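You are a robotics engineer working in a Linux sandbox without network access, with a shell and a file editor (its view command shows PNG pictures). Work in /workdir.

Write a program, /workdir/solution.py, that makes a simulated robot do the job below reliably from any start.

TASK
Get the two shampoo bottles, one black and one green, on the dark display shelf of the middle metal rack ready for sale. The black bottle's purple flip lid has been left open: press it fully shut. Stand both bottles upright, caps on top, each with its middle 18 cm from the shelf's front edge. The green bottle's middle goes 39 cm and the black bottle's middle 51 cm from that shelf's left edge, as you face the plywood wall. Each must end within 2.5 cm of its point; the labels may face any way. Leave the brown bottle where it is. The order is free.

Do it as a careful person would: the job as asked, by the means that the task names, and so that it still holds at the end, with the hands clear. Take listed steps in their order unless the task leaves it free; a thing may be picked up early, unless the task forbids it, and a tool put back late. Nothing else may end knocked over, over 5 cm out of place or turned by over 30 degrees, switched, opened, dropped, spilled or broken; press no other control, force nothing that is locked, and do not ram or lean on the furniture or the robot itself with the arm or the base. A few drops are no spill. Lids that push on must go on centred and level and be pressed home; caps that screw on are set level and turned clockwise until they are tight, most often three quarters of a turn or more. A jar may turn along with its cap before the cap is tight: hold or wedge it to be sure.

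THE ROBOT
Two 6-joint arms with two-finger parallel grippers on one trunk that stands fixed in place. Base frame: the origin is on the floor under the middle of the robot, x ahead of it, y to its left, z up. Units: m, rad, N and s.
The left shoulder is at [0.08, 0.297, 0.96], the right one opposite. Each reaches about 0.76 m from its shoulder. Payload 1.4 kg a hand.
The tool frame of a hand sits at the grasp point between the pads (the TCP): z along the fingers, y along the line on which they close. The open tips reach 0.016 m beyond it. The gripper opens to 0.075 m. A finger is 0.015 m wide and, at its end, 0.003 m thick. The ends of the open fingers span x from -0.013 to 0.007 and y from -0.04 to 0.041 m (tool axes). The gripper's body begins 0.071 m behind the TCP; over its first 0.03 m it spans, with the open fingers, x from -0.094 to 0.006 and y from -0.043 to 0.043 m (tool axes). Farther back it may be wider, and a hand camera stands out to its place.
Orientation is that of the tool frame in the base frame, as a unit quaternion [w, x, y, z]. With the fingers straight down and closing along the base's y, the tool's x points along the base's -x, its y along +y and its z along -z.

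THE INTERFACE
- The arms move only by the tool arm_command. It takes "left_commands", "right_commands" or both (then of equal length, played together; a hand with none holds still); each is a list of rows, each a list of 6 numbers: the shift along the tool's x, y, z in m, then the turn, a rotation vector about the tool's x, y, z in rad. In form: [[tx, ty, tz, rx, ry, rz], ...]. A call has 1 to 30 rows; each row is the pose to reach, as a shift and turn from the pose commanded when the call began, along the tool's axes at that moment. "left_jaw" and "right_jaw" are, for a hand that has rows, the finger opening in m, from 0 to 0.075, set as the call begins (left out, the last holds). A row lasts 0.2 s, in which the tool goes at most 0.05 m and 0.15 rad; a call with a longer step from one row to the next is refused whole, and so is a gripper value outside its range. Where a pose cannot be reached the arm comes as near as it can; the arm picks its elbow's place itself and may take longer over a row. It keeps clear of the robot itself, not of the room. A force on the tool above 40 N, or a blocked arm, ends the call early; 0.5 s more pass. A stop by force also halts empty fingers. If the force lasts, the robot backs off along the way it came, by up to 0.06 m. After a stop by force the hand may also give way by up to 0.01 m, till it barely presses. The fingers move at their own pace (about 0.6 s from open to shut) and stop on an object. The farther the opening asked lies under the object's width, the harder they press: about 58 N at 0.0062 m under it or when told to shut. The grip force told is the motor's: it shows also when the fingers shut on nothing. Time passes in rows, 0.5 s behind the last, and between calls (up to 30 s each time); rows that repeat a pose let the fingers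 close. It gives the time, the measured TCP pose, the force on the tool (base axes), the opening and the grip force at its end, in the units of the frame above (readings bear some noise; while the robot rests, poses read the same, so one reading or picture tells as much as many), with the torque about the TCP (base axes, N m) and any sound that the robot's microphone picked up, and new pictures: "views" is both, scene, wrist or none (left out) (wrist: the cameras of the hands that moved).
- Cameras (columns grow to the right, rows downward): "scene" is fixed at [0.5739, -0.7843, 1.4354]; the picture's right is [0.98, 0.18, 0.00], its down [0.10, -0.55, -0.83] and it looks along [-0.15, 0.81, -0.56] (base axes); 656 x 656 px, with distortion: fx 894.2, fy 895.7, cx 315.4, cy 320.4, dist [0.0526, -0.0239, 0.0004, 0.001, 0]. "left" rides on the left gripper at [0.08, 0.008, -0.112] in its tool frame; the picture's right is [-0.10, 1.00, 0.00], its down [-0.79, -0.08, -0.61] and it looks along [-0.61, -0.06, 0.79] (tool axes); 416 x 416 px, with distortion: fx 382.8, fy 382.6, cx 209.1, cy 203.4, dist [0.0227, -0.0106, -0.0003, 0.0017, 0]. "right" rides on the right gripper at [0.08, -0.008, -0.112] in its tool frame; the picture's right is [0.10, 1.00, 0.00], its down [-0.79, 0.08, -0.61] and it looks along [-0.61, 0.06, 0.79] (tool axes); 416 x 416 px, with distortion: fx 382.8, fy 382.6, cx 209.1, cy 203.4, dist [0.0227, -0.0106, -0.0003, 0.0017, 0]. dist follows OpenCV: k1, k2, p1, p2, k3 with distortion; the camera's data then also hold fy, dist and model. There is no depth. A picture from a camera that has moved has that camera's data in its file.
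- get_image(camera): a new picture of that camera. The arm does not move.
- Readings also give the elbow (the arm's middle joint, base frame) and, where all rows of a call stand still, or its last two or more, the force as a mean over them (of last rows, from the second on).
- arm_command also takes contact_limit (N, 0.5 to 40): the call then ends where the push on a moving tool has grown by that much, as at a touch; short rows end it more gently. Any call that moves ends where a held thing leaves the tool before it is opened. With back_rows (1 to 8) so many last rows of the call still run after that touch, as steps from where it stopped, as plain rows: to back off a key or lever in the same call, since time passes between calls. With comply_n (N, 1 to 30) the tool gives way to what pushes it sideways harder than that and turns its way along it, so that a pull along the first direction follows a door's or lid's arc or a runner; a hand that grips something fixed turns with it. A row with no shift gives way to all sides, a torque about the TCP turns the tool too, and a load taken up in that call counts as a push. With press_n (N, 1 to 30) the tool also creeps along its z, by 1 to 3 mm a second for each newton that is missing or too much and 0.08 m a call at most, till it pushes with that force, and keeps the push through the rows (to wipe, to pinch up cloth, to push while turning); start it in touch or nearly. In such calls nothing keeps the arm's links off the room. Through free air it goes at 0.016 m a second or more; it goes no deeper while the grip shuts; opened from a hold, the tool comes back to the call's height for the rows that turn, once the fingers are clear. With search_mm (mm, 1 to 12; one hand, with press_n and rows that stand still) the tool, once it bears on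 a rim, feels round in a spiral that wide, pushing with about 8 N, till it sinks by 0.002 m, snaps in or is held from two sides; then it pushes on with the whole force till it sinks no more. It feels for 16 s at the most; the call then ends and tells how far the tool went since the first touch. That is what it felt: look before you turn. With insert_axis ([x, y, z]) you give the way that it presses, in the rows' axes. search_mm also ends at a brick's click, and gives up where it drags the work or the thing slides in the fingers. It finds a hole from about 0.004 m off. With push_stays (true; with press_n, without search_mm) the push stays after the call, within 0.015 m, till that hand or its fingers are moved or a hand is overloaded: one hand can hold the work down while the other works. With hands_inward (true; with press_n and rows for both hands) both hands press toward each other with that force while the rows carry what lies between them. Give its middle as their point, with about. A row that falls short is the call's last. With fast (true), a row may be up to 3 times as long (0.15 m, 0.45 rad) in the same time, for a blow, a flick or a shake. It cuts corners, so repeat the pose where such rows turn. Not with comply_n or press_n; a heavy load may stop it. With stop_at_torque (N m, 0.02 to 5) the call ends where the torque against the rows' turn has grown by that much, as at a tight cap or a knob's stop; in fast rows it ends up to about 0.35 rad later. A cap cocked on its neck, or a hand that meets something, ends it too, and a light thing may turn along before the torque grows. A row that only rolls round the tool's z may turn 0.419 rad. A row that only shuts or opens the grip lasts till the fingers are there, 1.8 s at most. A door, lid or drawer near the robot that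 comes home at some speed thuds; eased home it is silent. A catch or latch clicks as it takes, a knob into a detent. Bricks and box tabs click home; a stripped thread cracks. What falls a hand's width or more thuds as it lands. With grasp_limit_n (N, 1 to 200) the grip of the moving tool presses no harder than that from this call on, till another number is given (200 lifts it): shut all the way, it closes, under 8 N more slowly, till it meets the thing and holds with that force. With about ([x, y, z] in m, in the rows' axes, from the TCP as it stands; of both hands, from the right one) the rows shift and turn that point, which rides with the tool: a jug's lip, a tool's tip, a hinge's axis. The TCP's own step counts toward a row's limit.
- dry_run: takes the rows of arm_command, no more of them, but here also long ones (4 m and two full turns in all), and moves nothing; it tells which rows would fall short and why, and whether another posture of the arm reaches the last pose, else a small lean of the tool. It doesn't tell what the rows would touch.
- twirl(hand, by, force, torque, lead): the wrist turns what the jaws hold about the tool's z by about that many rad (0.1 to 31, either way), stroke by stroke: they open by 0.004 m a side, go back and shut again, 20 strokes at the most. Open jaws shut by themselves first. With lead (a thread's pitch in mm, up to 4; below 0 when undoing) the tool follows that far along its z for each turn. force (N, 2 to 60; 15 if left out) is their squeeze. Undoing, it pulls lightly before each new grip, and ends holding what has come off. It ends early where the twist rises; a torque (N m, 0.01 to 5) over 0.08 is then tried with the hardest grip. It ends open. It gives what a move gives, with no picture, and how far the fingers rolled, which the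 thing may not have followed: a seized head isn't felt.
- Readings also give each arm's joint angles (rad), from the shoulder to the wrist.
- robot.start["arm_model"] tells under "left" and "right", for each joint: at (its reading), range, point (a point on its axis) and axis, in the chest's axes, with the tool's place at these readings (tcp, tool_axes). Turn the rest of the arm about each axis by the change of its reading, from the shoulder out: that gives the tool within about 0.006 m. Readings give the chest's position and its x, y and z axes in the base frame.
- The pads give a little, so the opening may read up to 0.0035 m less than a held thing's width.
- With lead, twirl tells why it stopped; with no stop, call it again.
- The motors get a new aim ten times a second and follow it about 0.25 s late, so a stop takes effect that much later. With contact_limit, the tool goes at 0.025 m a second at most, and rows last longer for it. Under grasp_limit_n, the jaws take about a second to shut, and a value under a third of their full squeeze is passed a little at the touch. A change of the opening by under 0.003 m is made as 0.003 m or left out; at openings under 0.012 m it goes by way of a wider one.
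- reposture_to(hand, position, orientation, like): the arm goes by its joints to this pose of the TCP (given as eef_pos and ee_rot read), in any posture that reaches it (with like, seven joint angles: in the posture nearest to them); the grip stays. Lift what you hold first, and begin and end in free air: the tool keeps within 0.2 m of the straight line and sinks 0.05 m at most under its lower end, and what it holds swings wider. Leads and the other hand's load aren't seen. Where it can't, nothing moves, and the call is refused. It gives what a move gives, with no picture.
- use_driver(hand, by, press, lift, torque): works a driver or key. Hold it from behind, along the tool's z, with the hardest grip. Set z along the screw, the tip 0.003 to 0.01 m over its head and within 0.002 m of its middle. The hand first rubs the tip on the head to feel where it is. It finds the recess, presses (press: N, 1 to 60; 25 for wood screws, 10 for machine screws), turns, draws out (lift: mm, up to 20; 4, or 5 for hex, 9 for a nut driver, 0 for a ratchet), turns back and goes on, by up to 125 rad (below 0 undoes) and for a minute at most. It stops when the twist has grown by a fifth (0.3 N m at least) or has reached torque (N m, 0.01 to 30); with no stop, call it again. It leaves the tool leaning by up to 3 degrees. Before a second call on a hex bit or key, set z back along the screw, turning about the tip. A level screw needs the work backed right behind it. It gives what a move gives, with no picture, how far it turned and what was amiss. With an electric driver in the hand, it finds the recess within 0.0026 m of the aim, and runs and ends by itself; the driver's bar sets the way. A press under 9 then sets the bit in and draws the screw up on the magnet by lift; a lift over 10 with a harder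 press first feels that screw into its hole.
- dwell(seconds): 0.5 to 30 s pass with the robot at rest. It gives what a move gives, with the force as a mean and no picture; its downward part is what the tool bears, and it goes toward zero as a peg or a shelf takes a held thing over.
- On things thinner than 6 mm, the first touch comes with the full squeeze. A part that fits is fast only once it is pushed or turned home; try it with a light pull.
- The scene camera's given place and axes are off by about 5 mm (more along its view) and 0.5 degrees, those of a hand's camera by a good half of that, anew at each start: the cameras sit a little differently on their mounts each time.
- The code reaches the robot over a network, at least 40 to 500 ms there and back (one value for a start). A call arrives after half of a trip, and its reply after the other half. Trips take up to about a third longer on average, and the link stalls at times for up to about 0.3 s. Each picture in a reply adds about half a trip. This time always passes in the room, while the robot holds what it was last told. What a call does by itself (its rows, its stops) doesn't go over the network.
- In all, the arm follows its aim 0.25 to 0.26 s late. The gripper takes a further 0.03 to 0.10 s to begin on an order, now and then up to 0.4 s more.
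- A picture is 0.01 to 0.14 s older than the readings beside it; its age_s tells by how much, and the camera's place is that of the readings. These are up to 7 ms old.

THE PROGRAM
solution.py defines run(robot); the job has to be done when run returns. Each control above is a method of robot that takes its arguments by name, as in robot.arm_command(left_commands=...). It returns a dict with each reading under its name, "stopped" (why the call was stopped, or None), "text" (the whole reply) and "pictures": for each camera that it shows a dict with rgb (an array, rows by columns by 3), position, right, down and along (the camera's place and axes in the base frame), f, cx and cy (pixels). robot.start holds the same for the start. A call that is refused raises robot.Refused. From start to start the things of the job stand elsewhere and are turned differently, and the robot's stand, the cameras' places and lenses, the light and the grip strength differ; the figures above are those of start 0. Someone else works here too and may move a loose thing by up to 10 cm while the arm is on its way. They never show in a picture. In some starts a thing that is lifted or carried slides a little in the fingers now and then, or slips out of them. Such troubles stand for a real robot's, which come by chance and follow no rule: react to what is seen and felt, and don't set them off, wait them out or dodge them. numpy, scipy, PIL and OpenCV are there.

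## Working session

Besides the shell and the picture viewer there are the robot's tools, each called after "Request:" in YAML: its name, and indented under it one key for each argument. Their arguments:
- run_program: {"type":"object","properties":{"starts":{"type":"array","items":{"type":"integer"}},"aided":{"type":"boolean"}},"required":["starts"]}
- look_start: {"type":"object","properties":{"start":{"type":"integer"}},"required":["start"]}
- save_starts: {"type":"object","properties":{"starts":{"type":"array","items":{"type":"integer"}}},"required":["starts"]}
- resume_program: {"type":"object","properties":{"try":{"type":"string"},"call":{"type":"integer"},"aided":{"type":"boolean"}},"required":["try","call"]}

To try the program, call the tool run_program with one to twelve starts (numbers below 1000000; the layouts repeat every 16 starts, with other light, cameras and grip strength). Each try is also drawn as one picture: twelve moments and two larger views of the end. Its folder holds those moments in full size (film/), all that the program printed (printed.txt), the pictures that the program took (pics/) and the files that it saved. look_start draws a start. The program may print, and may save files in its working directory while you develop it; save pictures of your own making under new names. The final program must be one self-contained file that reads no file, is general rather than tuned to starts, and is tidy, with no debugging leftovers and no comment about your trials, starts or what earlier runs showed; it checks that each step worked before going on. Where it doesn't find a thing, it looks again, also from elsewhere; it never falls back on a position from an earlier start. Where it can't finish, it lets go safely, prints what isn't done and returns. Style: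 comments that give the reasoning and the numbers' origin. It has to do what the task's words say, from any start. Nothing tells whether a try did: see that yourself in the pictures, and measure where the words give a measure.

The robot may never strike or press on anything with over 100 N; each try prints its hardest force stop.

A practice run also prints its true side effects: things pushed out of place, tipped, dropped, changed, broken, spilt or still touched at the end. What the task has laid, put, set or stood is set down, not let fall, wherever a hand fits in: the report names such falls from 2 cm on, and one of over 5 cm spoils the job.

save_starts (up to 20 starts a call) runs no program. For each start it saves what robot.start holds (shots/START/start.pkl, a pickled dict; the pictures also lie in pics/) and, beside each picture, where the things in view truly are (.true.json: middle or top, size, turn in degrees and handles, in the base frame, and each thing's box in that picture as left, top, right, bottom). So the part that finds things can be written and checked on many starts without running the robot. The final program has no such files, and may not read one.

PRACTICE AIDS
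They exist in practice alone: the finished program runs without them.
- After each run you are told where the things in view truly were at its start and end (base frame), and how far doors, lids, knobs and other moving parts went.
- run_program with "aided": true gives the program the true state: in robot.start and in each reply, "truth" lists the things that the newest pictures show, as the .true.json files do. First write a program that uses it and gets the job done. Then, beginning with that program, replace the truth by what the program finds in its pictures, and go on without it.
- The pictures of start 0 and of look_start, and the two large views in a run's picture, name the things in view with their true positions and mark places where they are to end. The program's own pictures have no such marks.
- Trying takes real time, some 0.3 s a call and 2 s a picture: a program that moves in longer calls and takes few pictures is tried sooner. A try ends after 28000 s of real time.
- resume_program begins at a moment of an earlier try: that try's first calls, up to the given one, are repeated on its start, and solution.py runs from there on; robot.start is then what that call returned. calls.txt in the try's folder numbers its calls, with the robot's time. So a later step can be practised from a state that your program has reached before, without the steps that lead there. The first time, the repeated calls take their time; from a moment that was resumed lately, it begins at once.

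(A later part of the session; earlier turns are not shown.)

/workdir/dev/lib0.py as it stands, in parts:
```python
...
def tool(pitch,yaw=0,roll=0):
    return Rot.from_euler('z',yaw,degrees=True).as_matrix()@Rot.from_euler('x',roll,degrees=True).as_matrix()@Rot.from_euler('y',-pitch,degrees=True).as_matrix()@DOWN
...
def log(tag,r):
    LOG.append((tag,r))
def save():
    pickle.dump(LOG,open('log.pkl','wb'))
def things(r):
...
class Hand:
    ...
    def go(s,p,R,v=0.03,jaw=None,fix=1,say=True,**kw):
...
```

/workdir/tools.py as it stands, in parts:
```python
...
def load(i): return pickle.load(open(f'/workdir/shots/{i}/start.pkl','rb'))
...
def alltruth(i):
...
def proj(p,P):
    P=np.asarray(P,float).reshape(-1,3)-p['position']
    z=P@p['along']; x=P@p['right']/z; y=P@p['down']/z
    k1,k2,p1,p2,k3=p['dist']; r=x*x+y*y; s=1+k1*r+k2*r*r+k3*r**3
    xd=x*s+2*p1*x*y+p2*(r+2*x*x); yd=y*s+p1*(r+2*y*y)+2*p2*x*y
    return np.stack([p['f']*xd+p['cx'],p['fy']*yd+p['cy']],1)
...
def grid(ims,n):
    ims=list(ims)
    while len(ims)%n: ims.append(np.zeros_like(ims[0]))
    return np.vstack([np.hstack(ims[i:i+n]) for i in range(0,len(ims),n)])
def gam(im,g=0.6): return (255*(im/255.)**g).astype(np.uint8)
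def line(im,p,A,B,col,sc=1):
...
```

Request:
run_program:
  starts: [0,1,2,3,9,10,11,29]
  aided: true

```text
start 0: the program ran to its end; ended at 29 s after 17 calls; force stops 0; side effects: none; picture: runs/006_start0/film.png
truly, at the start (base frame, m): flip lid middle [0.511, 0.094, 0.83], turned to 80.0 degrees (shut 0.0, open 165.0); shampoo bottle middle [0.511, 0.075, 0.705], turned 0.0 degrees; middle rack display shelf top [0.578, -0.001, 0.6], turned -90.0 degrees; shampoo bottle middle [0.48, 0.314, 0.703], turned 0.0 degrees; flip lid middle [0.48, 0.314, 0.81], turned to -0.0 degrees (shut 0.0, open 165.0); conditioner bottle middle [0.603, 0.415, 0.706], turned -86.0 degrees
truly, at the end (base frame, m): flip lid middle [0.511, 0.075, 0.815], turned to -0.0 degrees (shut 0.0, open 165.0); shampoo bottle middle [0.511, 0.075, 0.705], turned 0.0 degrees; middle rack display shelf top [0.578, -0.001, 0.6], turned -90.0 degrees; shampoo bottle middle [0.48, 0.314, 0.703], turned 0.0 degrees; flip lid middle [0.48, 0.314, 0.81], turned to -0.0 degrees (shut 0.0, open 165.0); conditioner bottle middle [0.603, 0.415, 0.706], turned -86.0 degrees
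truly, parts that move: flip lid turns from 0 (shut) to 165 (open) degrees: 80 at the start, -0 to 80 on the way, -0 at the end; flip lid turns from 0 (shut) to 165 (open) degrees: -0 at the start, -0 to -0 on the way, -0 at the end
left 9 y0.024:80.0/0 y0.018:75.0/0 y0.012:50.2/0 f:29.7/0 f:14.4/0 f:4.9/0 F6:4.3/0 F9:4.2/0 F12:-0.0/0 F [ 3.  -1.3 11.1] drift [-1.  0. -4.] click up:-0.0/0

start 1: the program ran to its end; ended at 26 s after 17 calls; force stops 0; side effects: none; picture: runs/006_start1/film.png
truly, at the start (base frame, m): flip lid middle [0.463, -0.06, 0.83], turned to 80.0 degrees (shut 0.0, open 165.0); shampoo bottle middle [0.463, -0.079, 0.705], turned 0.0 degrees; middle rack display shelf top [0.578, -0.051, 0.6], turned -90.0 degrees; shampoo bottle middle [0.44, 0.093, 0.703], turned 0.0 degrees; flip lid middle [0.44, 0.093, 0.81], turned to -0.0 degrees (shut 0.0, open 165.0)
truly, at the end (base frame, m): flip lid middle [0.463, -0.079, 0.815], turned to -0.0 degrees (shut 0.0, open 165.0); shampoo bottle middle [0.463, -0.079, 0.705], turned 0.0 degrees; middle rack display shelf top [0.578, -0.051, 0.6], turned -90.0 degrees; shampoo bottle middle [0.44, 0.093, 0.703], turned 0.0 degrees; flip lid middle [0.44, 0.093, 0.81], turned to -0.0 degrees (shut 0.0, open 165.0); conditioner bottle middle [0.603, 0.203, 0.706], turned -86.0 degrees
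truly, parts that move: flip lid turns from 0 (shut) to 165 (open) degrees: 80 at the start, -0 to 80 on the way, -0 at the end; flip lid turns from 0 (shut) to 165 (open) degrees: -0 at the start, -0 to -0 on the way, -0 at the end
right 9 y0.024:68.7/0 y0.018:37.3/0 y0.012:28.5/0 f:26.4/0 f:15.8/0 f:13.8/0 F6:4.6/0 F9:2.8/0 F12:-0.0/0 F [3.  0.8 7.3] drift [ -4.  -2. -11.] click up:-0.0/0

start 2: the program ran to its end; ended at 29 s after 15 calls; force stops 0; side effects: none; picture: runs/006_start2/film.png
truly, at the start (base frame, m): flip lid middle [0.485, -0.028, 0.83], turned to 80.0 degrees (shut 0.0, open 165.0); shampoo bottle middle [0.485, -0.047, 0.705], turned 0.0 degrees; middle rack display shelf top [0.528, -0.101, 0.6], turned -90.0 degrees; shampoo bottle middle [0.476, 0.121, 0.703], turned 0.0 degrees; flip lid middle [0.476, 0.121, 0.81], turned to -0.0 degrees (shut 0.0, open 165.0); conditioner bottle middle [0.623, 0.19, 0.706], turned -86.0 degrees
truly, at the end (base frame, m): flip lid middle [0.485, -0.01, 0.812], turned to 165.0 degrees (shut 0.0, open 165.0); shampoo bottle middle [0.485, -0.047, 0.705], turned 0.0 degrees; middle rack display shelf top [0.528, -0.101, 0.6], turned -90.0 degrees; shampoo bottle middle [0.476, 0.121, 0.703], turned 0.0 degrees; flip lid middle [0.476, 0.121, 0.81], turned to -0.0 degrees (shut 0.0, open 165.0); conditioner bottle middle [0.623, 0.19, 0.706], turned -86.0 degrees; flip lid middle [0.623, 0.19, 0.605], turned to 0.0 degrees (shut 0.0, open 165.0)
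truly, parts that move: flip lid turns from 0 (shut) to 165 (open) degrees: 80 at the start, 80 to 165 on the way, 165 at the end; flip lid turns from 0 (shut) to 165 (open) degrees: -0 at the start, -0 to -0 on the way, -0 at the end; flip lid turns from 0 (shut) to 165 (open) degrees: 0 at the start, 0 to 0 on the way, 0 at the end; flip lid turns from 0 (shut) to 165 (open) degrees: 165 at the start, 165 to 165 on the way, 165 at the end; flip lid turns from 0 (shut) to 165 (open) degrees: 165 at the start, 165 to 165 on the way, 165 at the end; flip lid turns from 0 (shut) to 165 (open) degrees: 165 at the start, 165 to 165 on the way, 165 at the end; flip lid turns from 0 (shut) to 165 (open) degrees: 165 at the start, 165 to 165 on the way, 165 at the end; flip lid turns from 0 (shut) to 165 (open) degrees: 165 at the start, 165 to 165 on the way, 165 at the end
right 9 y0.024:165.0/3 y0.018:165.0/2 y0.012:165.0/1 RETRY y0.022:165.0/0 y0.012:165.0/0

start 3: the program ran to its end; ended at 31 s after 19 calls; force stops 0; side effects: none; picture: runs/006_start3/film.png
truly, at the start (base frame, m): flip lid middle [0.465, -0.082, 0.83], turned to 80.0 degrees (shut 0.0, open 165.0); shampoo bottle middle [0.465, -0.101, 0.705], turned 0.0 degrees; middle rack display shelf top [0.578, -0.051, 0.6], turned -90.0 degrees; shampoo bottle middle [0.459, 0.047, 0.703], turned 0.0 degrees; flip lid middle [0.459, 0.047, 0.81], turned to -0.0 degrees (shut 0.0, open 165.0); conditioner bottle middle [0.603, 0.093, 0.706], turned -86.0 degrees
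truly, at the end (base frame, m): flip lid middle [0.465, -0.101, 0.815], turned to -0.0 degrees (shut 0.0, open 165.0); shampoo bottle middle [0.465, -0.101, 0.705], turned 0.0 degrees; middle rack display shelf top [0.578, -0.051, 0.6], turned -90.0 degrees; shampoo bottle middle [0.459, 0.047, 0.703], turned 0.0 degrees; flip lid middle [0.459, 0.047, 0.81], turned to -0.0 degrees (shut 0.0, open 165.0); conditioner bottle middle [0.603, 0.093, 0.706], turned -86.0 degrees; flip lid middle [0.603, 0.093, 0.605], turned to 0.0 degrees (shut 0.0, open 165.0)
truly, parts that move: flip lid turns from 0 (shut) to 165 (open) degrees: 80 at the start, -0 to 80 on the way, -0 at the end; flip lid turns from 0 (shut) to 165 (open) degrees: -0 at the start, -0 to -0 on the way, -0 at the end; flip lid turns from 0 (shut) to 165 (open) degrees: 0 at the start, 0 to 0 on the way, 0 at the end
right 9 y0.024:80.0/0 y0.018:72.5/0 y0.012:69.5/0 f:38.0/0 f:18.5/0 f:12.8/0 F6:5.2/0 F9:4.8/0 F12:4.3/0 F15:4.0/0 F18:-0.0/0 F [-1.2 -0.2 14.4] drift [-2. -2. -7.] click up:-0.0/0

start 9: the program ran to its end; ended at 22 s after 15 calls; force stops 0; side effects: none; picture: runs/006_start9/film.png
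truly, at the start (base frame, m): flip lid middle [0.541, -0.129, 0.83], turned to 80.0 degrees (shut 0.0, open 165.0); shampoo bottle middle [0.541, -0.148, 0.705], turned 0.0 degrees; middle rack display shelf top [0.628, -0.001, 0.6], turned -90.0 degrees; shampoo bottle middle [0.546, 0.116, 0.703], turned 0.0 degrees; flip lid middle [0.546, 0.116, 0.81], turned to -0.0 degrees (shut 0.0, open 165.0)
truly, at the end (base frame, m): flip lid middle [0.537, -0.147, 0.817], turned to 5.7 degrees (shut 0.0, open 165.0); shampoo bottle middle [0.539, -0.148, 0.706], turned -1.0 degrees; middle rack display shelf top [0.628, -0.001, 0.6], turned -90.0 degrees; shampoo bottle middle [0.546, 0.116, 0.703], turned 0.0 degrees; flip lid middle [0.546, 0.116, 0.81], turned to -0.0 degrees (shut 0.0, open 165.0)
truly, parts that move: flip lid turns from 0 (shut) to 165 (open) degrees: 80 at the start, 5.5 to 80 on the way, 5.5 at the end; flip lid turns from 0 (shut) to 165 (open) degrees: -0 at the start, -0 to -0 on the way, -0 at the end; flip lid turns from 0 (shut) to 165 (open) degrees: 80 at the start, 80 to 80 on the way, 80 at the end; flip lid turns from 0 (shut) to 165 (open) degrees: 4.8 at the start, 4.8 to 4.8 on the way, 4.8 at the end; flip lid turns from 0 (shut) to 165 (open) degrees: 5.7 at the start, 5.7 to 5.7 on the way, 5.7 at the end; flip lid turns from 0 (shut) to 165 (open) degrees: 5.7 at the start, 5.7 to 5.7 on the way, 5.7 at the end; flip lid turns from 0 (shut) to 165 (open) degrees: 5.7 at the start, 5.7 to 5.7 on the way, 5.7 at the end
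right 9 y0.024:80.0/0 y0.018:73.9/0 y0.012:6.5/0 f:5.7/0 f:5.7/0 f:5.5/0 F6:4.8/11 F [6.1 1.5 5.7] drift [-39. -16.  -2.] None up:5.7/1

start 10: the program ran to its end; ended at 25 s after 19 calls; force stops 0; side effects: none; picture: runs/006_start10/film.png
truly, at the start (base frame, m): flip lid middle [0.404, -0.237, 0.83], turned to 80.0 degrees (shut 0.0, open 165.0); shampoo bottle middle [0.404, -0.256, 0.705], turned 0.0 degrees; middle rack display shelf top [0.528, -0.1, 0.6], turned -90.0 degrees; shampoo bottle middle [0.378, -0.036, 0.703], turned 0.0 degrees; flip lid middle [0.378, -0.036, 0.81], turned to -0.0 degrees (shut 0.0, open 165.0); conditioner bottle middle [0.553, 0.072, 0.706], turned -86.0 degrees
truly, at the end (base frame, m): flip lid middle [0.404, -0.256, 0.815], turned to -0.0 degrees (shut 0.0, open 165.0); shampoo bottle middle [0.404, -0.256, 0.705], turned 0.0 degrees; middle rack display shelf top [0.528, -0.1, 0.6], turned -90.0 degrees; shampoo bottle middle [0.378, -0.036, 0.703], turned 0.0 degrees; flip lid middle [0.378, -0.036, 0.81], turned to -0.0 degrees (shut 0.0, open 165.0); conditioner bottle middle [0.553, 0.072, 0.706], turned -86.0 degrees
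truly, parts that move: flip lid turns from 0 (shut) to 165 (open) degrees: 80 at the start, -0 to 80 on the way, -0 at the end; flip lid turns from 0 (shut) to 165 (open) degrees: -0 at the start, -0 to -0 on the way, -0 at the end; flip lid turns from 0 (shut) to 165 (open) degrees: 0 at the start, 0 to 0 on the way, 0 at the end; flip lid turns from 0 (shut) to 165 (open) degrees: 19.3 at the start, 19.3 to 19.3 on the way, 19.3 at the end; flip lid turns from 0 (shut) to 165 (open) degrees: 9.8 at the start, 9.8 to 9.8 on the way, 9.8 at the end; flip lid turns from 0 (shut) to 165 (open) degrees: 5.4 at the start, 5.4 to 5.4 on the way, 5.4 at the end; flip lid turns from 0 (shut) to 165 (open) degrees: 4.7 at the start, 4.7 to 4.7 on the way, 4.7 at the end; flip lid turns from 0 (shut) to 165 (open) degrees: -0 at the start, -0 to -0 on the way, -0 at the end
right 9 y0.024:74.4/0 y0.018:55.6/0 y0.012:45.5/0 f:35.9/0 f:25.0/0 f:19.3/0 F6:9.8/1 F9:5.4/1 F12:4.7/1 F15:4.1/0 F18:0.2/0 F [-3.1 -1.4 10.9] drift [ -8.  -6. -14.] click up:-0.0/0

start 11: the program ran to its end; ended at 29 s after 18 calls; force stops 0; side effects: none; picture: runs/006_start11/film.png
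truly, at the start (base frame, m): flip lid middle [0.527, 0.037, 0.83], turned to 80.0 degrees (shut 0.0, open 165.0); shampoo bottle middle [0.527, 0.018, 0.705], turned 0.0 degrees; middle rack display shelf top [0.578, -0.051, 0.6], turned -90.0 degrees; shampoo bottle middle [0.53, 0.158, 0.703], turned 0.0 degrees; flip lid middle [0.53, 0.158, 0.81], turned to -0.0 degrees (shut 0.0, open 165.0)
truly, at the end (base frame, m): flip lid middle [0.527, 0.018, 0.815], turned to -0.0 degrees (shut 0.0, open 165.0); shampoo bottle middle [0.527, 0.018, 0.705], turned 0.0 degrees; middle rack display shelf top [0.578, -0.051, 0.6], turned -90.0 degrees; shampoo bottle middle [0.53, 0.158, 0.703], turned 0.0 degrees; flip lid middle [0.53, 0.158, 0.81], turned to -0.0 degrees (shut 0.0, open 165.0); conditioner bottle middle [0.689, 0.24, 0.706], turned -86.0 degrees; flip lid middle [0.689, 0.24, 0.605], turned to 0.0 degrees (shut 0.0, open 165.0)
truly, parts that move: flip lid turns from 0 (shut) to 165 (open) degrees: 80 at the start, -0 to 80 on the way, -0 at the end; flip lid turns from 0 (shut) to 165 (open) degrees: -0 at the start, -0 to -0 on the way, -0 at the end; flip lid turns from 0 (shut) to 165 (open) degrees: 0 at the start, 0 to 0 on the way, 0 at the end; flip lid turns from 0 (shut) to 165 (open) degrees: 5.2 at the start, 5.2 to 5.2 on the way, 5.2 at the end
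left 20 y0.024:64.9/0 y0.018:46.7/0 y0.012:37.9/0 f:31.4/0 f:22.3/0 f:20.7/0 F6:5.2/1 F9:4.7/0 F12:3.7/0 F15:-0.0/0 F [ 5.5 -3.8 12. ] drift [ -6.   1. -16.] click up:-0.0/0

start 29: the program ran to its end; ended at 44 s after 26 calls; force stops 0; side effects: none; picture: runs/006_start29/film.png
truly, at the start (base frame, m): flip lid middle [0.442, -0.1, 0.83], turned to 80.0 degrees (shut 0.0, open 165.0); shampoo bottle middle [0.442, -0.119, 0.705], turned 0.0 degrees; middle rack display shelf top [0.578, -0.101, 0.6], turned -90.0 degrees; shampoo bottle middle [0.434, 0.125, 0.703], turned 0.0 degrees; flip lid middle [0.434, 0.125, 0.81], turned to -0.0 degrees (shut 0.0, open 165.0)
truly, at the end (base frame, m): flip lid middle [0.442, -0.119, 0.815], turned to -0.0 degrees (shut 0.0, open 165.0); shampoo bottle middle [0.442, -0.119, 0.705], turned 0.0 degrees; middle rack display shelf top [0.578, -0.101, 0.6], turned -90.0 degrees; shampoo bottle middle [0.434, 0.125, 0.703], turned 0.0 degrees; flip lid middle [0.434, 0.125, 0.81], turned to -0.0 degrees (shut 0.0, open 165.0); conditioner bottle middle [0.603, 0.239, 0.706], turned -86.0 degrees
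truly, parts that move: flip lid turns from 0 (shut) to 165 (open) degrees: 80 at the start, -0 to 80 on the way, -0 at the end; flip lid turns from 0 (shut) to 165 (open) degrees: -0 at the start, -0 to -0 on the way, -0 at the end; flip lid turns from 0 (shut) to 165 (open) degrees: 0 at the start, 0 to 0 on the way, 0 at the end; flip lid turns from 0 (shut) to 165 (open) degrees: 80 at the start, 80 to 80 on the way, 80 at the end; flip lid turns from 0 (shut) to 165 (open) degrees: 79.6 at the start, 79.6 to 79.6 on the way, 79.6 at the end; flip lid turns from 0 (shut) to 165 (open) degrees: 79.2 at the start, 79.2 to 79.2 on the way, 79.2 at the end
right 9 y0.024:80.0/1 y0.018:79.6/3 y0.012:79.2/3 RETRY y0.022:65.6/0 y0.012:59.8/0 f:33.0/0 f:13.9/0 f:8.4/0 F6:5.2/0 F9:4.8/0 F12:4.4/0 F15:4.2/0 F18:3.7/0 F21:-0.0/0 F [ 2.1  1.1 17.2] drift [-2. -1. -7.] click up:-0.0/0
```

```bash
cd /workdir; cat > dev/e5.py <<'EOF'
def run(robot):
    L,R=Hand(robot,'left'),Hand(robot,'right'); log('start',robot.start)
    T=things(robot.start)
    for H,sg in ((L,1),(R,-1)):
        H.go([0.22,H.p[1],1.0],tool(0),jaw=0,fix=0,say=False)
        H.go([0.22,sg*0.22,1.0],tool(5),fix=0,say=False)
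    for H,sg in ((L,1),(R,-1)):
        for p,pitch,yaw in [((0.22,0.2,1.0),6,15),((0.22,0.2,1.0),6,-25)]:
            r=H.go([p[0],sg*p[1],p[2]],tool(pitch,sg*yaw),fix=0,say=False,views='wrist')
            log(f'{H.side} {yaw}',r)
    log('scene',robot.get_image(camera='scene'))
    b=np.array(T['black']['centre']); b[2]=0
    g=np.array(T['green']['centre']); g[2]=0
    for H,c,sg in ((R,b,-1),(L,g,1)):
        for d,pitch,jaw in [((-0.10,0,0.92),10,0),((-0.02,0,0.90),10,0),((-0.14,0,0.88),30,0.075),((-0.10,0,0.82),52,0.075)]:
            r=H.go(c+d,tool(pitch),fix=0,jaw=jaw,say=False,views='wrist'); log(f'{H.side} {d}',r)
        H.go(c+[-0.14,0,0.9],tool(30),fix=0,say=False)
        H.go([0.22,sg*0.22,1.0],tool(5),fix=0,say=False)
    save()
EOF
cat dev/lib0.py dev/e5.py > solution.py
```

```text
(no output)
```

Request:
run_program:
  starts: [2,9,11,7]
  aided: true

```text
start 2: the program ran to its end; ended at 34 s after 21 calls; force stops 0; side effects: none; picture: runs/007_start2/film.png
truly, at the start (base frame, m): flip lid middle [0.485, -0.028, 0.83], turned to 80.0 degrees (shut 0.0, open 165.0); shampoo bottle middle [0.485, -0.047, 0.705], turned 0.0 degrees; middle rack display shelf top [0.528, -0.101, 0.6], turned -90.0 degrees; shampoo bottle middle [0.476, 0.121, 0.703], turned 0.0 degrees; flip lid middle [0.476, 0.121, 0.81], turned to -0.0 degrees (shut 0.0, open 165.0); conditioner bottle middle [0.623, 0.19, 0.706], turned -86.0 degrees
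truly, at the end (base frame, m): flip lid middle [0.485, -0.028, 0.83], turned to 80.0 degrees (shut 0.0, open 165.0); shampoo bottle middle [0.485, -0.047, 0.705], turned 0.0 degrees; middle rack display shelf top [0.528, -0.101, 0.6], turned -90.0 degrees; shampoo bottle middle [0.476, 0.121, 0.703], turned 0.0 degrees; flip lid middle [0.476, 0.121, 0.81], turned to -0.0 degrees (shut 0.0, open 165.0)
truly, parts that move: flip lid turns from 0 (shut) to 165 (open) degrees: 80 at the start, 80 to 80 on the way, 80 at the end; flip lid turns from 0 (shut) to 165 (open) degrees: -0 at the start, -0 to -0 on the way, -0 at the end; flip lid turns from 0 (shut) to 165 (open) degrees: 0 at the start, 0 to 0 on the way, 0 at the end

start 9: the program ran to its end; ended at 32 s after 21 calls; force stops 0; side effects: none; picture: runs/007_start9/film.png
truly, at the start (base frame, m): flip lid middle [0.541, -0.129, 0.83], turned to 80.0 degrees (shut 0.0, open 165.0); shampoo bottle middle [0.541, -0.148, 0.705], turned 0.0 degrees; middle rack display shelf top [0.628, -0.001, 0.6], turned -90.0 degrees; shampoo bottle middle [0.546, 0.116, 0.703], turned 0.0 degrees; flip lid middle [0.546, 0.116, 0.81], turned to -0.0 degrees (shut 0.0, open 165.0)
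truly, at the end (base frame, m): flip lid middle [0.541, -0.129, 0.83], turned to 80.0 degrees (shut 0.0, open 165.0); shampoo bottle middle [0.541, -0.148, 0.705], turned 0.0 degrees; middle rack display shelf top [0.628, -0.001, 0.6], turned -90.0 degrees; shampoo bottle middle [0.546, 0.116, 0.703], turned 0.0 degrees; flip lid middle [0.546, 0.116, 0.81], turned to -0.0 degrees (shut 0.0, open 165.0)
truly, parts that move: flip lid turns from 0 (shut) to 165 (open) degrees: 80 at the start, 80 to 80 on the way, 80 at the end; flip lid turns from 0 (shut) to 165 (open) degrees: -0 at the start, -0 to -0 on the way, -0 at the end; flip lid turns from 0 (shut) to 165 (open) degrees: 0 at the start, 0 to 0 on the way, 0 at the end

start 11: the program ran to its end; ended at 38 s after 21 calls; force stops 0; side effects: none; picture: runs/007_start11/film.png
truly, at the start (base frame, m): flip lid middle [0.527, 0.037, 0.83], turned to 80.0 degrees (shut 0.0, open 165.0); shampoo bottle middle [0.527, 0.018, 0.705], turned 0.0 degrees; middle rack display shelf top [0.578, -0.051, 0.6], turned -90.0 degrees; shampoo bottle middle [0.53, 0.158, 0.703], turned 0.0 degrees; flip lid middle [0.53, 0.158, 0.81], turned to -0.0 degrees (shut 0.0, open 165.0)
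truly, at the end (base frame, m): flip lid middle [0.527, 0.037, 0.83], turned to 80.0 degrees (shut 0.0, open 165.0); shampoo bottle middle [0.527, 0.018, 0.705], turned 0.0 degrees; middle rack display shelf top [0.578, -0.051, 0.6], turned -90.0 degrees; shampoo bottle middle [0.53, 0.158, 0.703], turned 0.0 degrees; flip lid middle [0.53, 0.158, 0.81], turned to -0.0 degrees (shut 0.0, open 165.0)
truly, parts that move: flip lid turns from 0 (shut) to 165 (open) degrees: 80 at the start, 80 to 80 on the way, 80 at the end; flip lid turns from 0 (shut) to 165 (open) degrees: -0 at the start, -0 to -0 on the way, -0 at the end; flip lid turns from 0 (shut) to 165 (open) degrees: 0 at the start, 0 to 0 on the way, 0 at the end

start 7: the program ran to its end; ended at 39 s after 21 calls; force stops 0; side effects: none; picture: runs/007_start7/film.png
truly, at the start (base frame, m): flip lid middle [0.45, -0.065, 0.83], turned to 80.0 degrees (shut 0.0, open 165.0); shampoo bottle middle [0.45, -0.084, 0.705], turned 0.0 degrees; middle rack display shelf top [0.578, -0.051, 0.6], turned -90.0 degrees; shampoo bottle middle [0.432, -0.002, 0.703], turned 0.0 degrees; flip lid middle [0.432, -0.002, 0.81], turned to -0.0 degrees (shut 0.0, open 165.0); conditioner bottle middle [0.603, 0.097, 0.706], turned -86.0 degrees
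truly, at the end (base frame, m): flip lid middle [0.45, -0.065, 0.83], turned to 80.0 degrees (shut 0.0, open 165.0); shampoo bottle middle [0.45, -0.084, 0.705], turned 0.0 degrees; middle rack display shelf top [0.578, -0.051, 0.6], turned -90.0 degrees; shampoo bottle middle [0.432, -0.002, 0.703], turned 0.0 degrees; flip lid middle [0.432, -0.002, 0.81], turned to -0.0 degrees (shut 0.0, open 165.0)
truly, parts that move: flip lid turns from 0 (shut) to 165 (open) degrees: 80 at the start, 80 to 80 on the way, 80 at the end; flip lid turns from 0 (shut) to 165 (open) degrees: -0 at the start, -0 to -0 on the way, -0 at the end; flip lid turns from 0 (shut) to 165 (open) degrees: 0 at the start, 0 to 0 on the way, 0 at the end
```

```bash
cd /workdir; python3 -c "
from tools import *
L=pickle.load(open('runs/007_start2/log.pkl','rb'))
ims=[]
for tag,r in L[1:]:
    for c,p in r['pictures'].items():
        if c=='scene': continue
        im=gam(p['rgb'][:,:,::-1]).copy(); cv2.putText(im,tag,(5,405),0,0.55,(0,255,255),1); ims.append(im)
cv2.imwrite('tmp/w.png',grid(ims,4))
"
```

```text
(no output)
```

View /workdir/tmp/w.png

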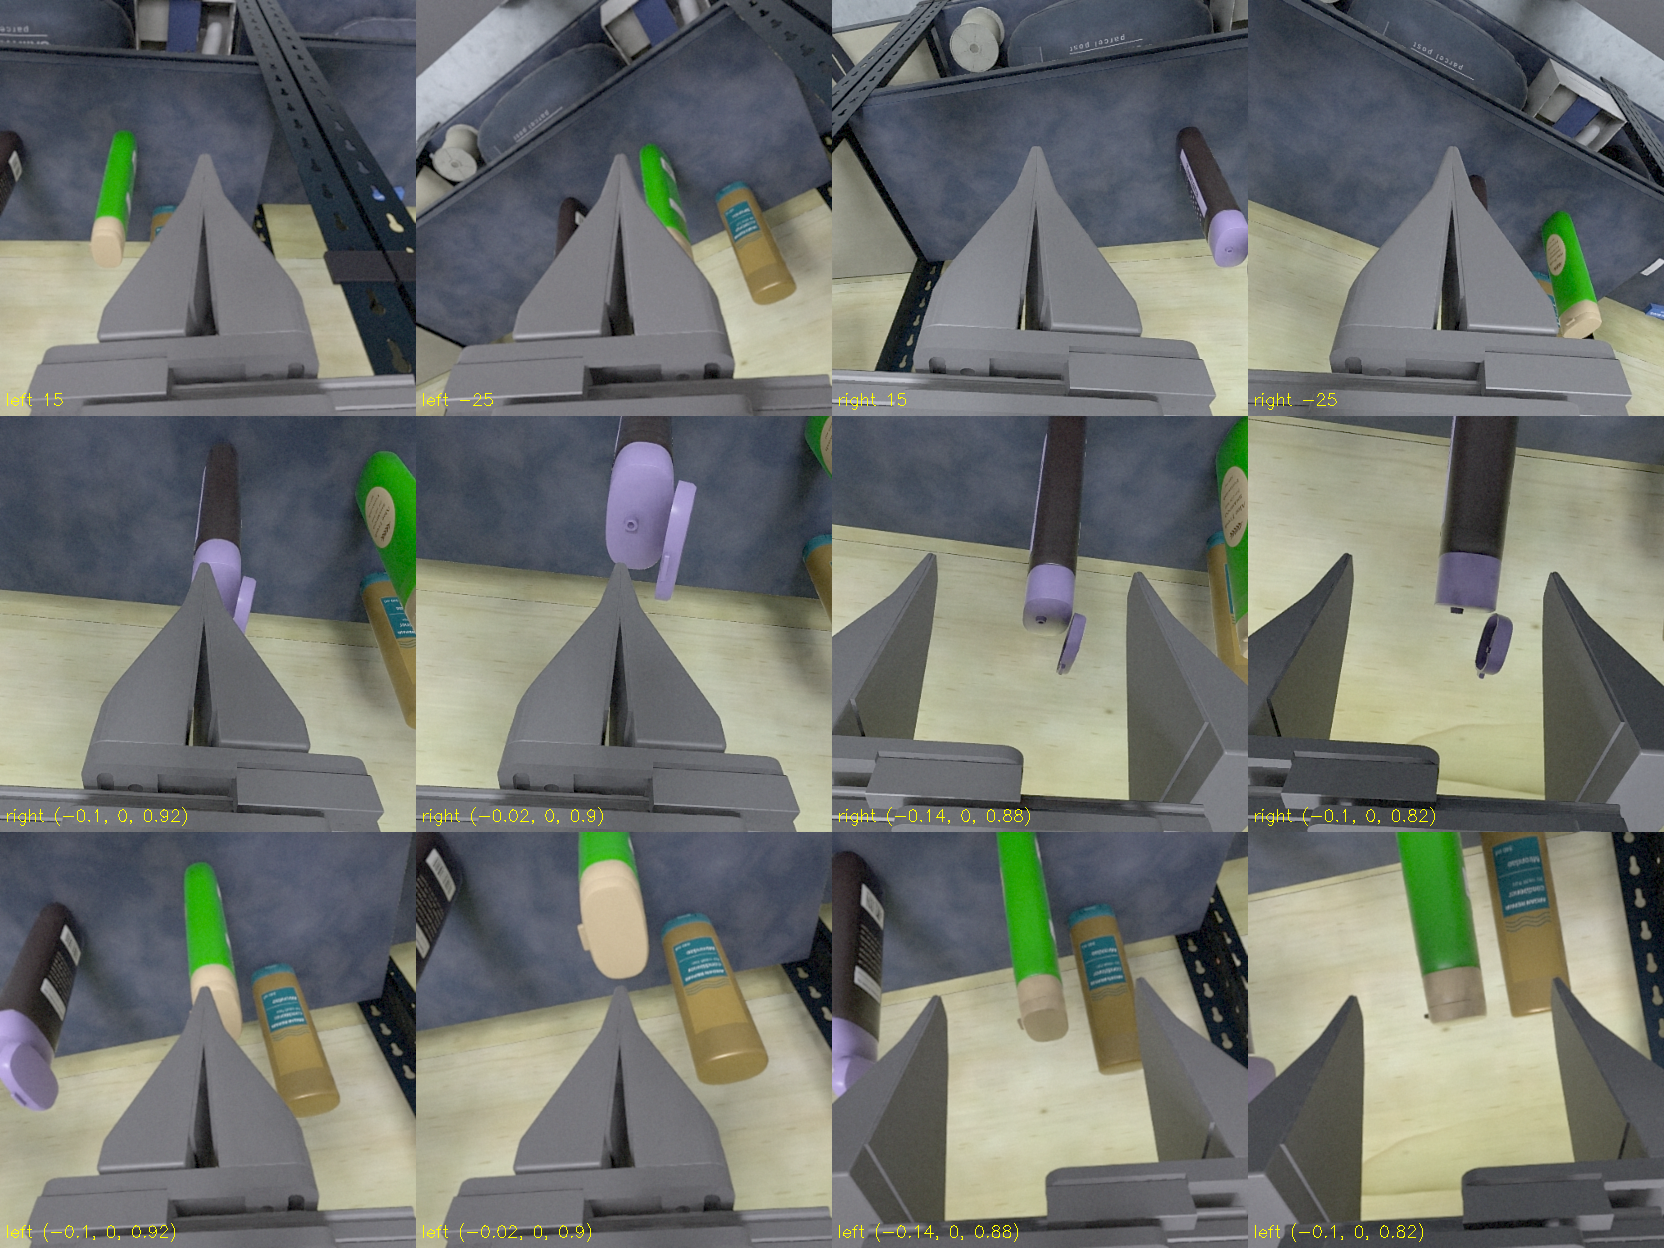

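```bash
cd /workdir; python3 -c "
from tools import *
ims=[]
for i,cen in [(0,(0,.45,0)),(0,(.356,.45,0)),(4,(0,-.45,0)),(4,(.356,-.45,0)),(5,(0,.45,0)),(1,(.356,.45,0)),(6,(0,.45,0)),(1,(0,0,0))]:
    s=load(i); T=alltruth(i); c=np.array(T['shelf']['top'])+[-0.178,0.001,0]
    p=s['pictures']['scene']; sc=3; im=cv2.resize(gam(p['rgb'][:,:,::-1],0.45),None,fx=sc,fy=sc,interpolation=cv2.INTER_CUBIC)
    for a,b in [((0,-.45,0),(0,.45,0)),((.356,-.45,0),(.356,.45,0)),((0,.45,0),(.356,.45,0)),((0,-.45,0),(.356,-.45,0)),((0,.45,0),(0,.45,.5)),((0,-.45,0),(0,-.45,.5)),((.356,.45,0),(.356,.45,.5)),((.356,-.45,0),(.356,-.45,.5))]:
        line(im,p,c+a,c+b,(0,255,255),sc)
    u=(proj(p,c+cen)[0]*sc).astype(int); im=cv2.copyMakeBorder(im,400,400,400,400,0); u+=400
    im=im[u[1]-240:u[1]+160,u[0]-200:u[0]+200].copy(); cv2.putText(im,f'{i} {cen}',(5,390),0,0.55,(0,255,255),1); ims.append(im)
cv2.imwrite('tmp/w.png',grid(ims,4))
"
```

```text
(no output)
```

View /workdir/tmp/w.png

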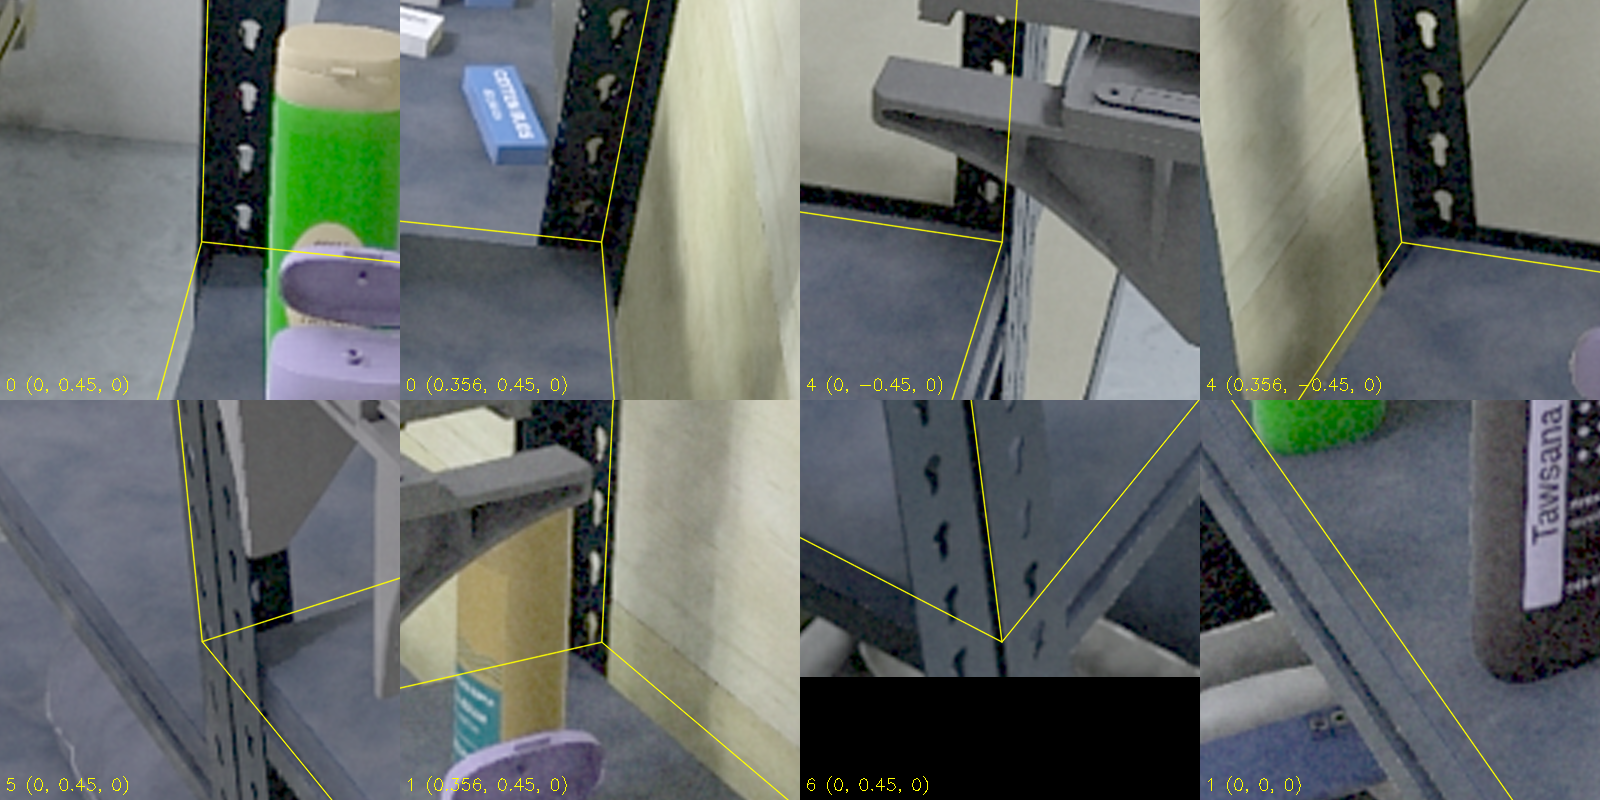

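Request:
save_starts:
  starts: [16,17,18,19,20,21,22,23,24,25,26,27,28,29,30,31,32,33,34,35]

```text
shots/16: start.pkl, pics/000_scene.true.json, pics/000_right.true.json, pics/000_left.true.json
shots/17: start.pkl, pics/000_scene.true.json, pics/000_right.true.json, pics/000_left.true.json
shots/18: start.pkl, pics/000_scene.true.json, pics/000_right.true.json, pics/000_left.true.json
shots/19: start.pkl, pics/000_scene.true.json, pics/000_right.true.json, pics/000_left.true.json
shots/20: start.pkl, pics/000_scene.true.json, pics/000_right.true.json, pics/000_left.true.json
shots/21: start.pkl, pics/000_scene.true.json, pics/000_right.true.json, pics/000_left.true.json
shots/22: start.pkl, pics/000_scene.true.json, pics/000_right.true.json, pics/000_left.true.json
shots/23: start.pkl, pics/000_scene.true.json, pics/000_right.true.json, pics/000_left.true.json
shots/24: start.pkl, pics/000_scene.true.json, pics/000_right.true.json, pics/000_left.true.json
shots/25: start.pkl, pics/000_scene.true.json, pics/000_right.true.json, pics/000_left.true.json
shots/26: start.pkl, pics/000_scene.true.json, pics/000_right.true.json, pics/000_left.true.json
shots/27: start.pkl, pics/000_scene.true.json, pics/000_right.true.json, pics/000_left.true.json
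shots/28: start.pkl, pics/000_scene.true.json, pics/000_right.true.json, pics/000_left.true.json
shots/29: start.pkl, pics/000_scene.true.json, pics/000_right.true.json, pics/000_left.true.json
shots/30: start.pkl, pics/000_scene.true.json, pics/000_right.true.json, pics/000_left.true.json
shots/31: start.pkl, pics/000_scene.true.json, pics/000_right.true.json, pics/000_left.true.json
shots/32: start.pkl, pics/000_scene.true.json, pics/000_right.true.json, pics/000_left.true.json
shots/33: start.pkl, pics/000_scene.true.json, pics/000_right.true.json, pics/000_left.true.json
shots/34: start.pkl, pics/000_scene.true.json, pics/000_right.true.json, pics/000_left.true.json
shots/35: start.pkl, pics/000_scene.true.json, pics/000_right.true.json, pics/000_left.true.json
```

Request:
save_starts:
  starts: [36,37,38,39,40,41,42,43,44,45,46,47,48,49,50,51,52,53,54,55]

```text
shots/36: start.pkl, pics/000_scene.true.json, pics/000_right.true.json, pics/000_left.true.json
shots/37: start.pkl, pics/000_scene.true.json, pics/000_right.true.json, pics/000_left.true.json
shots/38: start.pkl, pics/000_scene.true.json, pics/000_right.true.json, pics/000_left.true.json
shots/39: start.pkl, pics/000_scene.true.json, pics/000_right.true.json, pics/000_left.true.json
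shots/40: start.pkl, pics/000_scene.true.json, pics/000_right.true.json, pics/000_left.true.json
shots/41: start.pkl, pics/000_scene.true.json, pics/000_right.true.json, pics/000_left.true.json
shots/42: start.pkl, pics/000_scene.true.json, pics/000_right.true.json, pics/000_left.true.json
shots/43: start.pkl, pics/000_scene.true.json, pics/000_right.true.json, pics/000_left.true.json
shots/44: start.pkl, pics/000_scene.true.json, pics/000_right.true.json, pics/000_left.true.json
shots/45: start.pkl, pics/000_scene.true.json, pics/000_right.true.json, pics/000_left.true.json
shots/46: start.pkl, pics/000_scene.true.json, pics/000_right.true.json, pics/000_left.true.json
shots/47: start.pkl, pics/000_scene.true.json, pics/000_right.true.json, pics/000_left.true.json
shots/48: start.pkl, pics/000_scene.true.json, pics/000_right.true.json, pics/000_left.true.json
shots/49: start.pkl, pics/000_scene.true.json, pics/000_right.true.json, pics/000_left.true.json
shots/50: start.pkl, pics/000_scene.true.json, pics/000_right.true.json, pics/000_left.true.json
shots/51: start.pkl, pics/000_scene.true.json, pics/000_right.true.json, pics/000_left.true.json
shots/52: start.pkl, pics/000_scene.true.json, pics/000_right.true.json, pics/000_left.true.json
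shots/53: start.pkl, pics/000_scene.true.json, pics/000_right.true.json, pics/000_left.true.json
shots/54: start.pkl, pics/000_scene.true.json, pics/000_right.true.json, pics/000_left.true.json
shots/55: start.pkl, pics/000_scene.true.json, pics/000_right.true.json, pics/000_left.true.json
```

```bash
cd /workdir; python3 -c "
from tools import *
ims=[]
for i in range(16,56):
    s=load(i); T=alltruth(i)
    im=cv2.resize(s['pictures']['scene']['rgb'][:,:,::-1],(200,200),interpolation=cv2.INTER_AREA); cv2.putText(im,f'{i}',(5,15),0,0.55,(0,255,255),1); ims.append(im)
cv2.imwrite('tmp/w.png',grid(ims,8))
ims=[]
for i in range(16,56):
    s=load(i); T=alltruth(i)
    im=cv2.resize(s['pictures']['left']['rgb'][:,:,::-1],(200,200),interpolation=cv2.INTER_AREA); cv2.putText(im,f'{i}',(5,15),0,0.55,(0,255,255),1); ims.append(im)
cv2.imwrite('tmp/w2.png',grid(ims,8))
for i in range(16,56):
    a=alltruth(i); b=alltruth(i%16); s=load(i)
    if a['black']['centre']!=b['black']['centre'] or a['shelf']!=b['shelf'] or a['blacklid']['now']!=80: print(i,a['black'],a['shelf'])
print([load(i)['pictures']['scene']['f'] for i in range(0,56,5)],[load(i)['pictures']['left']['f'] for i in range(0,56,5)],[load(i)['pictures']['left']['rgb'].shape for i in range(0,56,15)])
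"
```

```text
16 {'name': 'shampoo bottle', 'centre': [0.511, 0.075, 0.705], 'size': [0.067, 0.038, 0.211], 'yaw': 0.0, 'tilt': 0, 'foot_top_z': [0.6, 0.811], 'box': [313, 144, 400, 263]} {'name': 'middle rack display shelf', 'top': [0.578, 0.0, 0.6], 'size': [0.815, 0.327], 'yaw': -90.0}
22 {'name': 'shampoo bottle', 'centre': [0.446, 0.005, 0.705], 'size': [0.067, 0.038, 0.211], 'yaw': 0.0, 'tilt': 0, 'foot_top_z': [0.6, 0.811], 'box': [239, 67, 300, 223]} {'name': 'middle rack display shelf', 'top': [0.578, -0.05, 0.6], 'size': [0.815, 0.327], 'yaw': -90.0}
24 {'name': 'shampoo bottle', 'centre': [0.442, 0.099, 0.705], 'size': [0.067, 0.038, 0.211], 'yaw': 0.0, 'tilt': 0, 'foot_top_z': [0.6, 0.811], 'box': [292, 133, 365, 235]} {'name': 'middle rack display shelf', 'top': [0.578, -0.051, 0.6], 'size': [0.815, 0.327], 'yaw': -90.0}
26 {'name': 'shampoo bottle', 'centre': [0.404, -0.256, 0.705], 'size': [0.067, 0.038, 0.211], 'yaw': 0.0, 'tilt': 0, 'foot_top_z': [0.6, 0.811], 'box': [187, 53, 226, 183]} {'name': 'middle rack display shelf', 'top': [0.528, -0.101, 0.6], 'size': [0.815, 0.327], 'yaw': -90.0}
28 {'name': 'shampoo bottle', 'centre': [0.446, 0.046, 0.705], 'size': [0.067, 0.038, 0.211], 'yaw': 0.0, 'tilt': 0, 'foot_top_z': [0.6, 0.811], 'box': [300, 78, 391, 230]} {'name': 'middle rack display shelf', 'top': [0.578, -0.1, 0.6], 'size': [0.815, 0.327], 'yaw': -90.0}
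32 {'name': 'shampoo bottle', 'centre': [0.511, 0.075, 0.705], 'size': [0.067, 0.038, 0.211], 'yaw': 0.0, 'tilt': 0, 'foot_top_z': [0.6, 0.811], 'box': [275, 170, 297, 297]} {'name': 'middle rack display shelf', 'top': [0.578, 0.0, 0.6], 'size': [0.815, 0.327], 'yaw': -90.0}
42 {'name': 'shampoo bottle', 'centre': [0.404, -0.256, 0.705], 'size': [0.067, 0.038, 0.211], 'yaw': 0.0, 'tilt': 0, 'foot_top_z': [0.6, 0.811], 'box': [242, 1, 318, 153]} {'name': 'middle rack display shelf', 'top': [0.528, -0.101, 0.6], 'size': [0.815, 0.327], 'yaw': -90.0}
48 {'name': 'shampoo bottle', 'centre': [0.511, 0.075, 0.705], 'size': [0.067, 0.038, 0.211], 'yaw': 0.0, 'tilt': 0, 'foot_top_z': [0.6, 0.811], 'box': [302, 142, 369, 225]} {'name': 'middle rack display shelf', 'top': [0.578, 0.0, 0.6], 'size': [0.815, 0.327], 'yaw': -90.0}
54 {'name': 'shampoo bottle', 'centre': [0.446, 0.005, 0.705], 'size': [0.067, 0.038, 0.211], 'yaw': 0.0, 'tilt': 0, 'foot_top_z': [0.6, 0.811], 'box': [244, 67, 307, 223]} {'name': 'middle rack display shelf', 'top': [0.578, -0.05, 0.6], 'size': [0.815, 0.327], 'yaw': -90.0}
[894.2, 894.2, 894.2, 894.2, 894.2, 894.2, 894.2, 894.2, 894.2, 846.8, 701.8, 894.2] [382.8, 382.8, 382.8, 382.8, 382.8, 382.8, 382.8, 382.8, 382.8, 382.8, 382.8, 382.8] [(416, 416, 3), (416, 416, 3), (416, 416, 3), (416, 416, 3)]
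```

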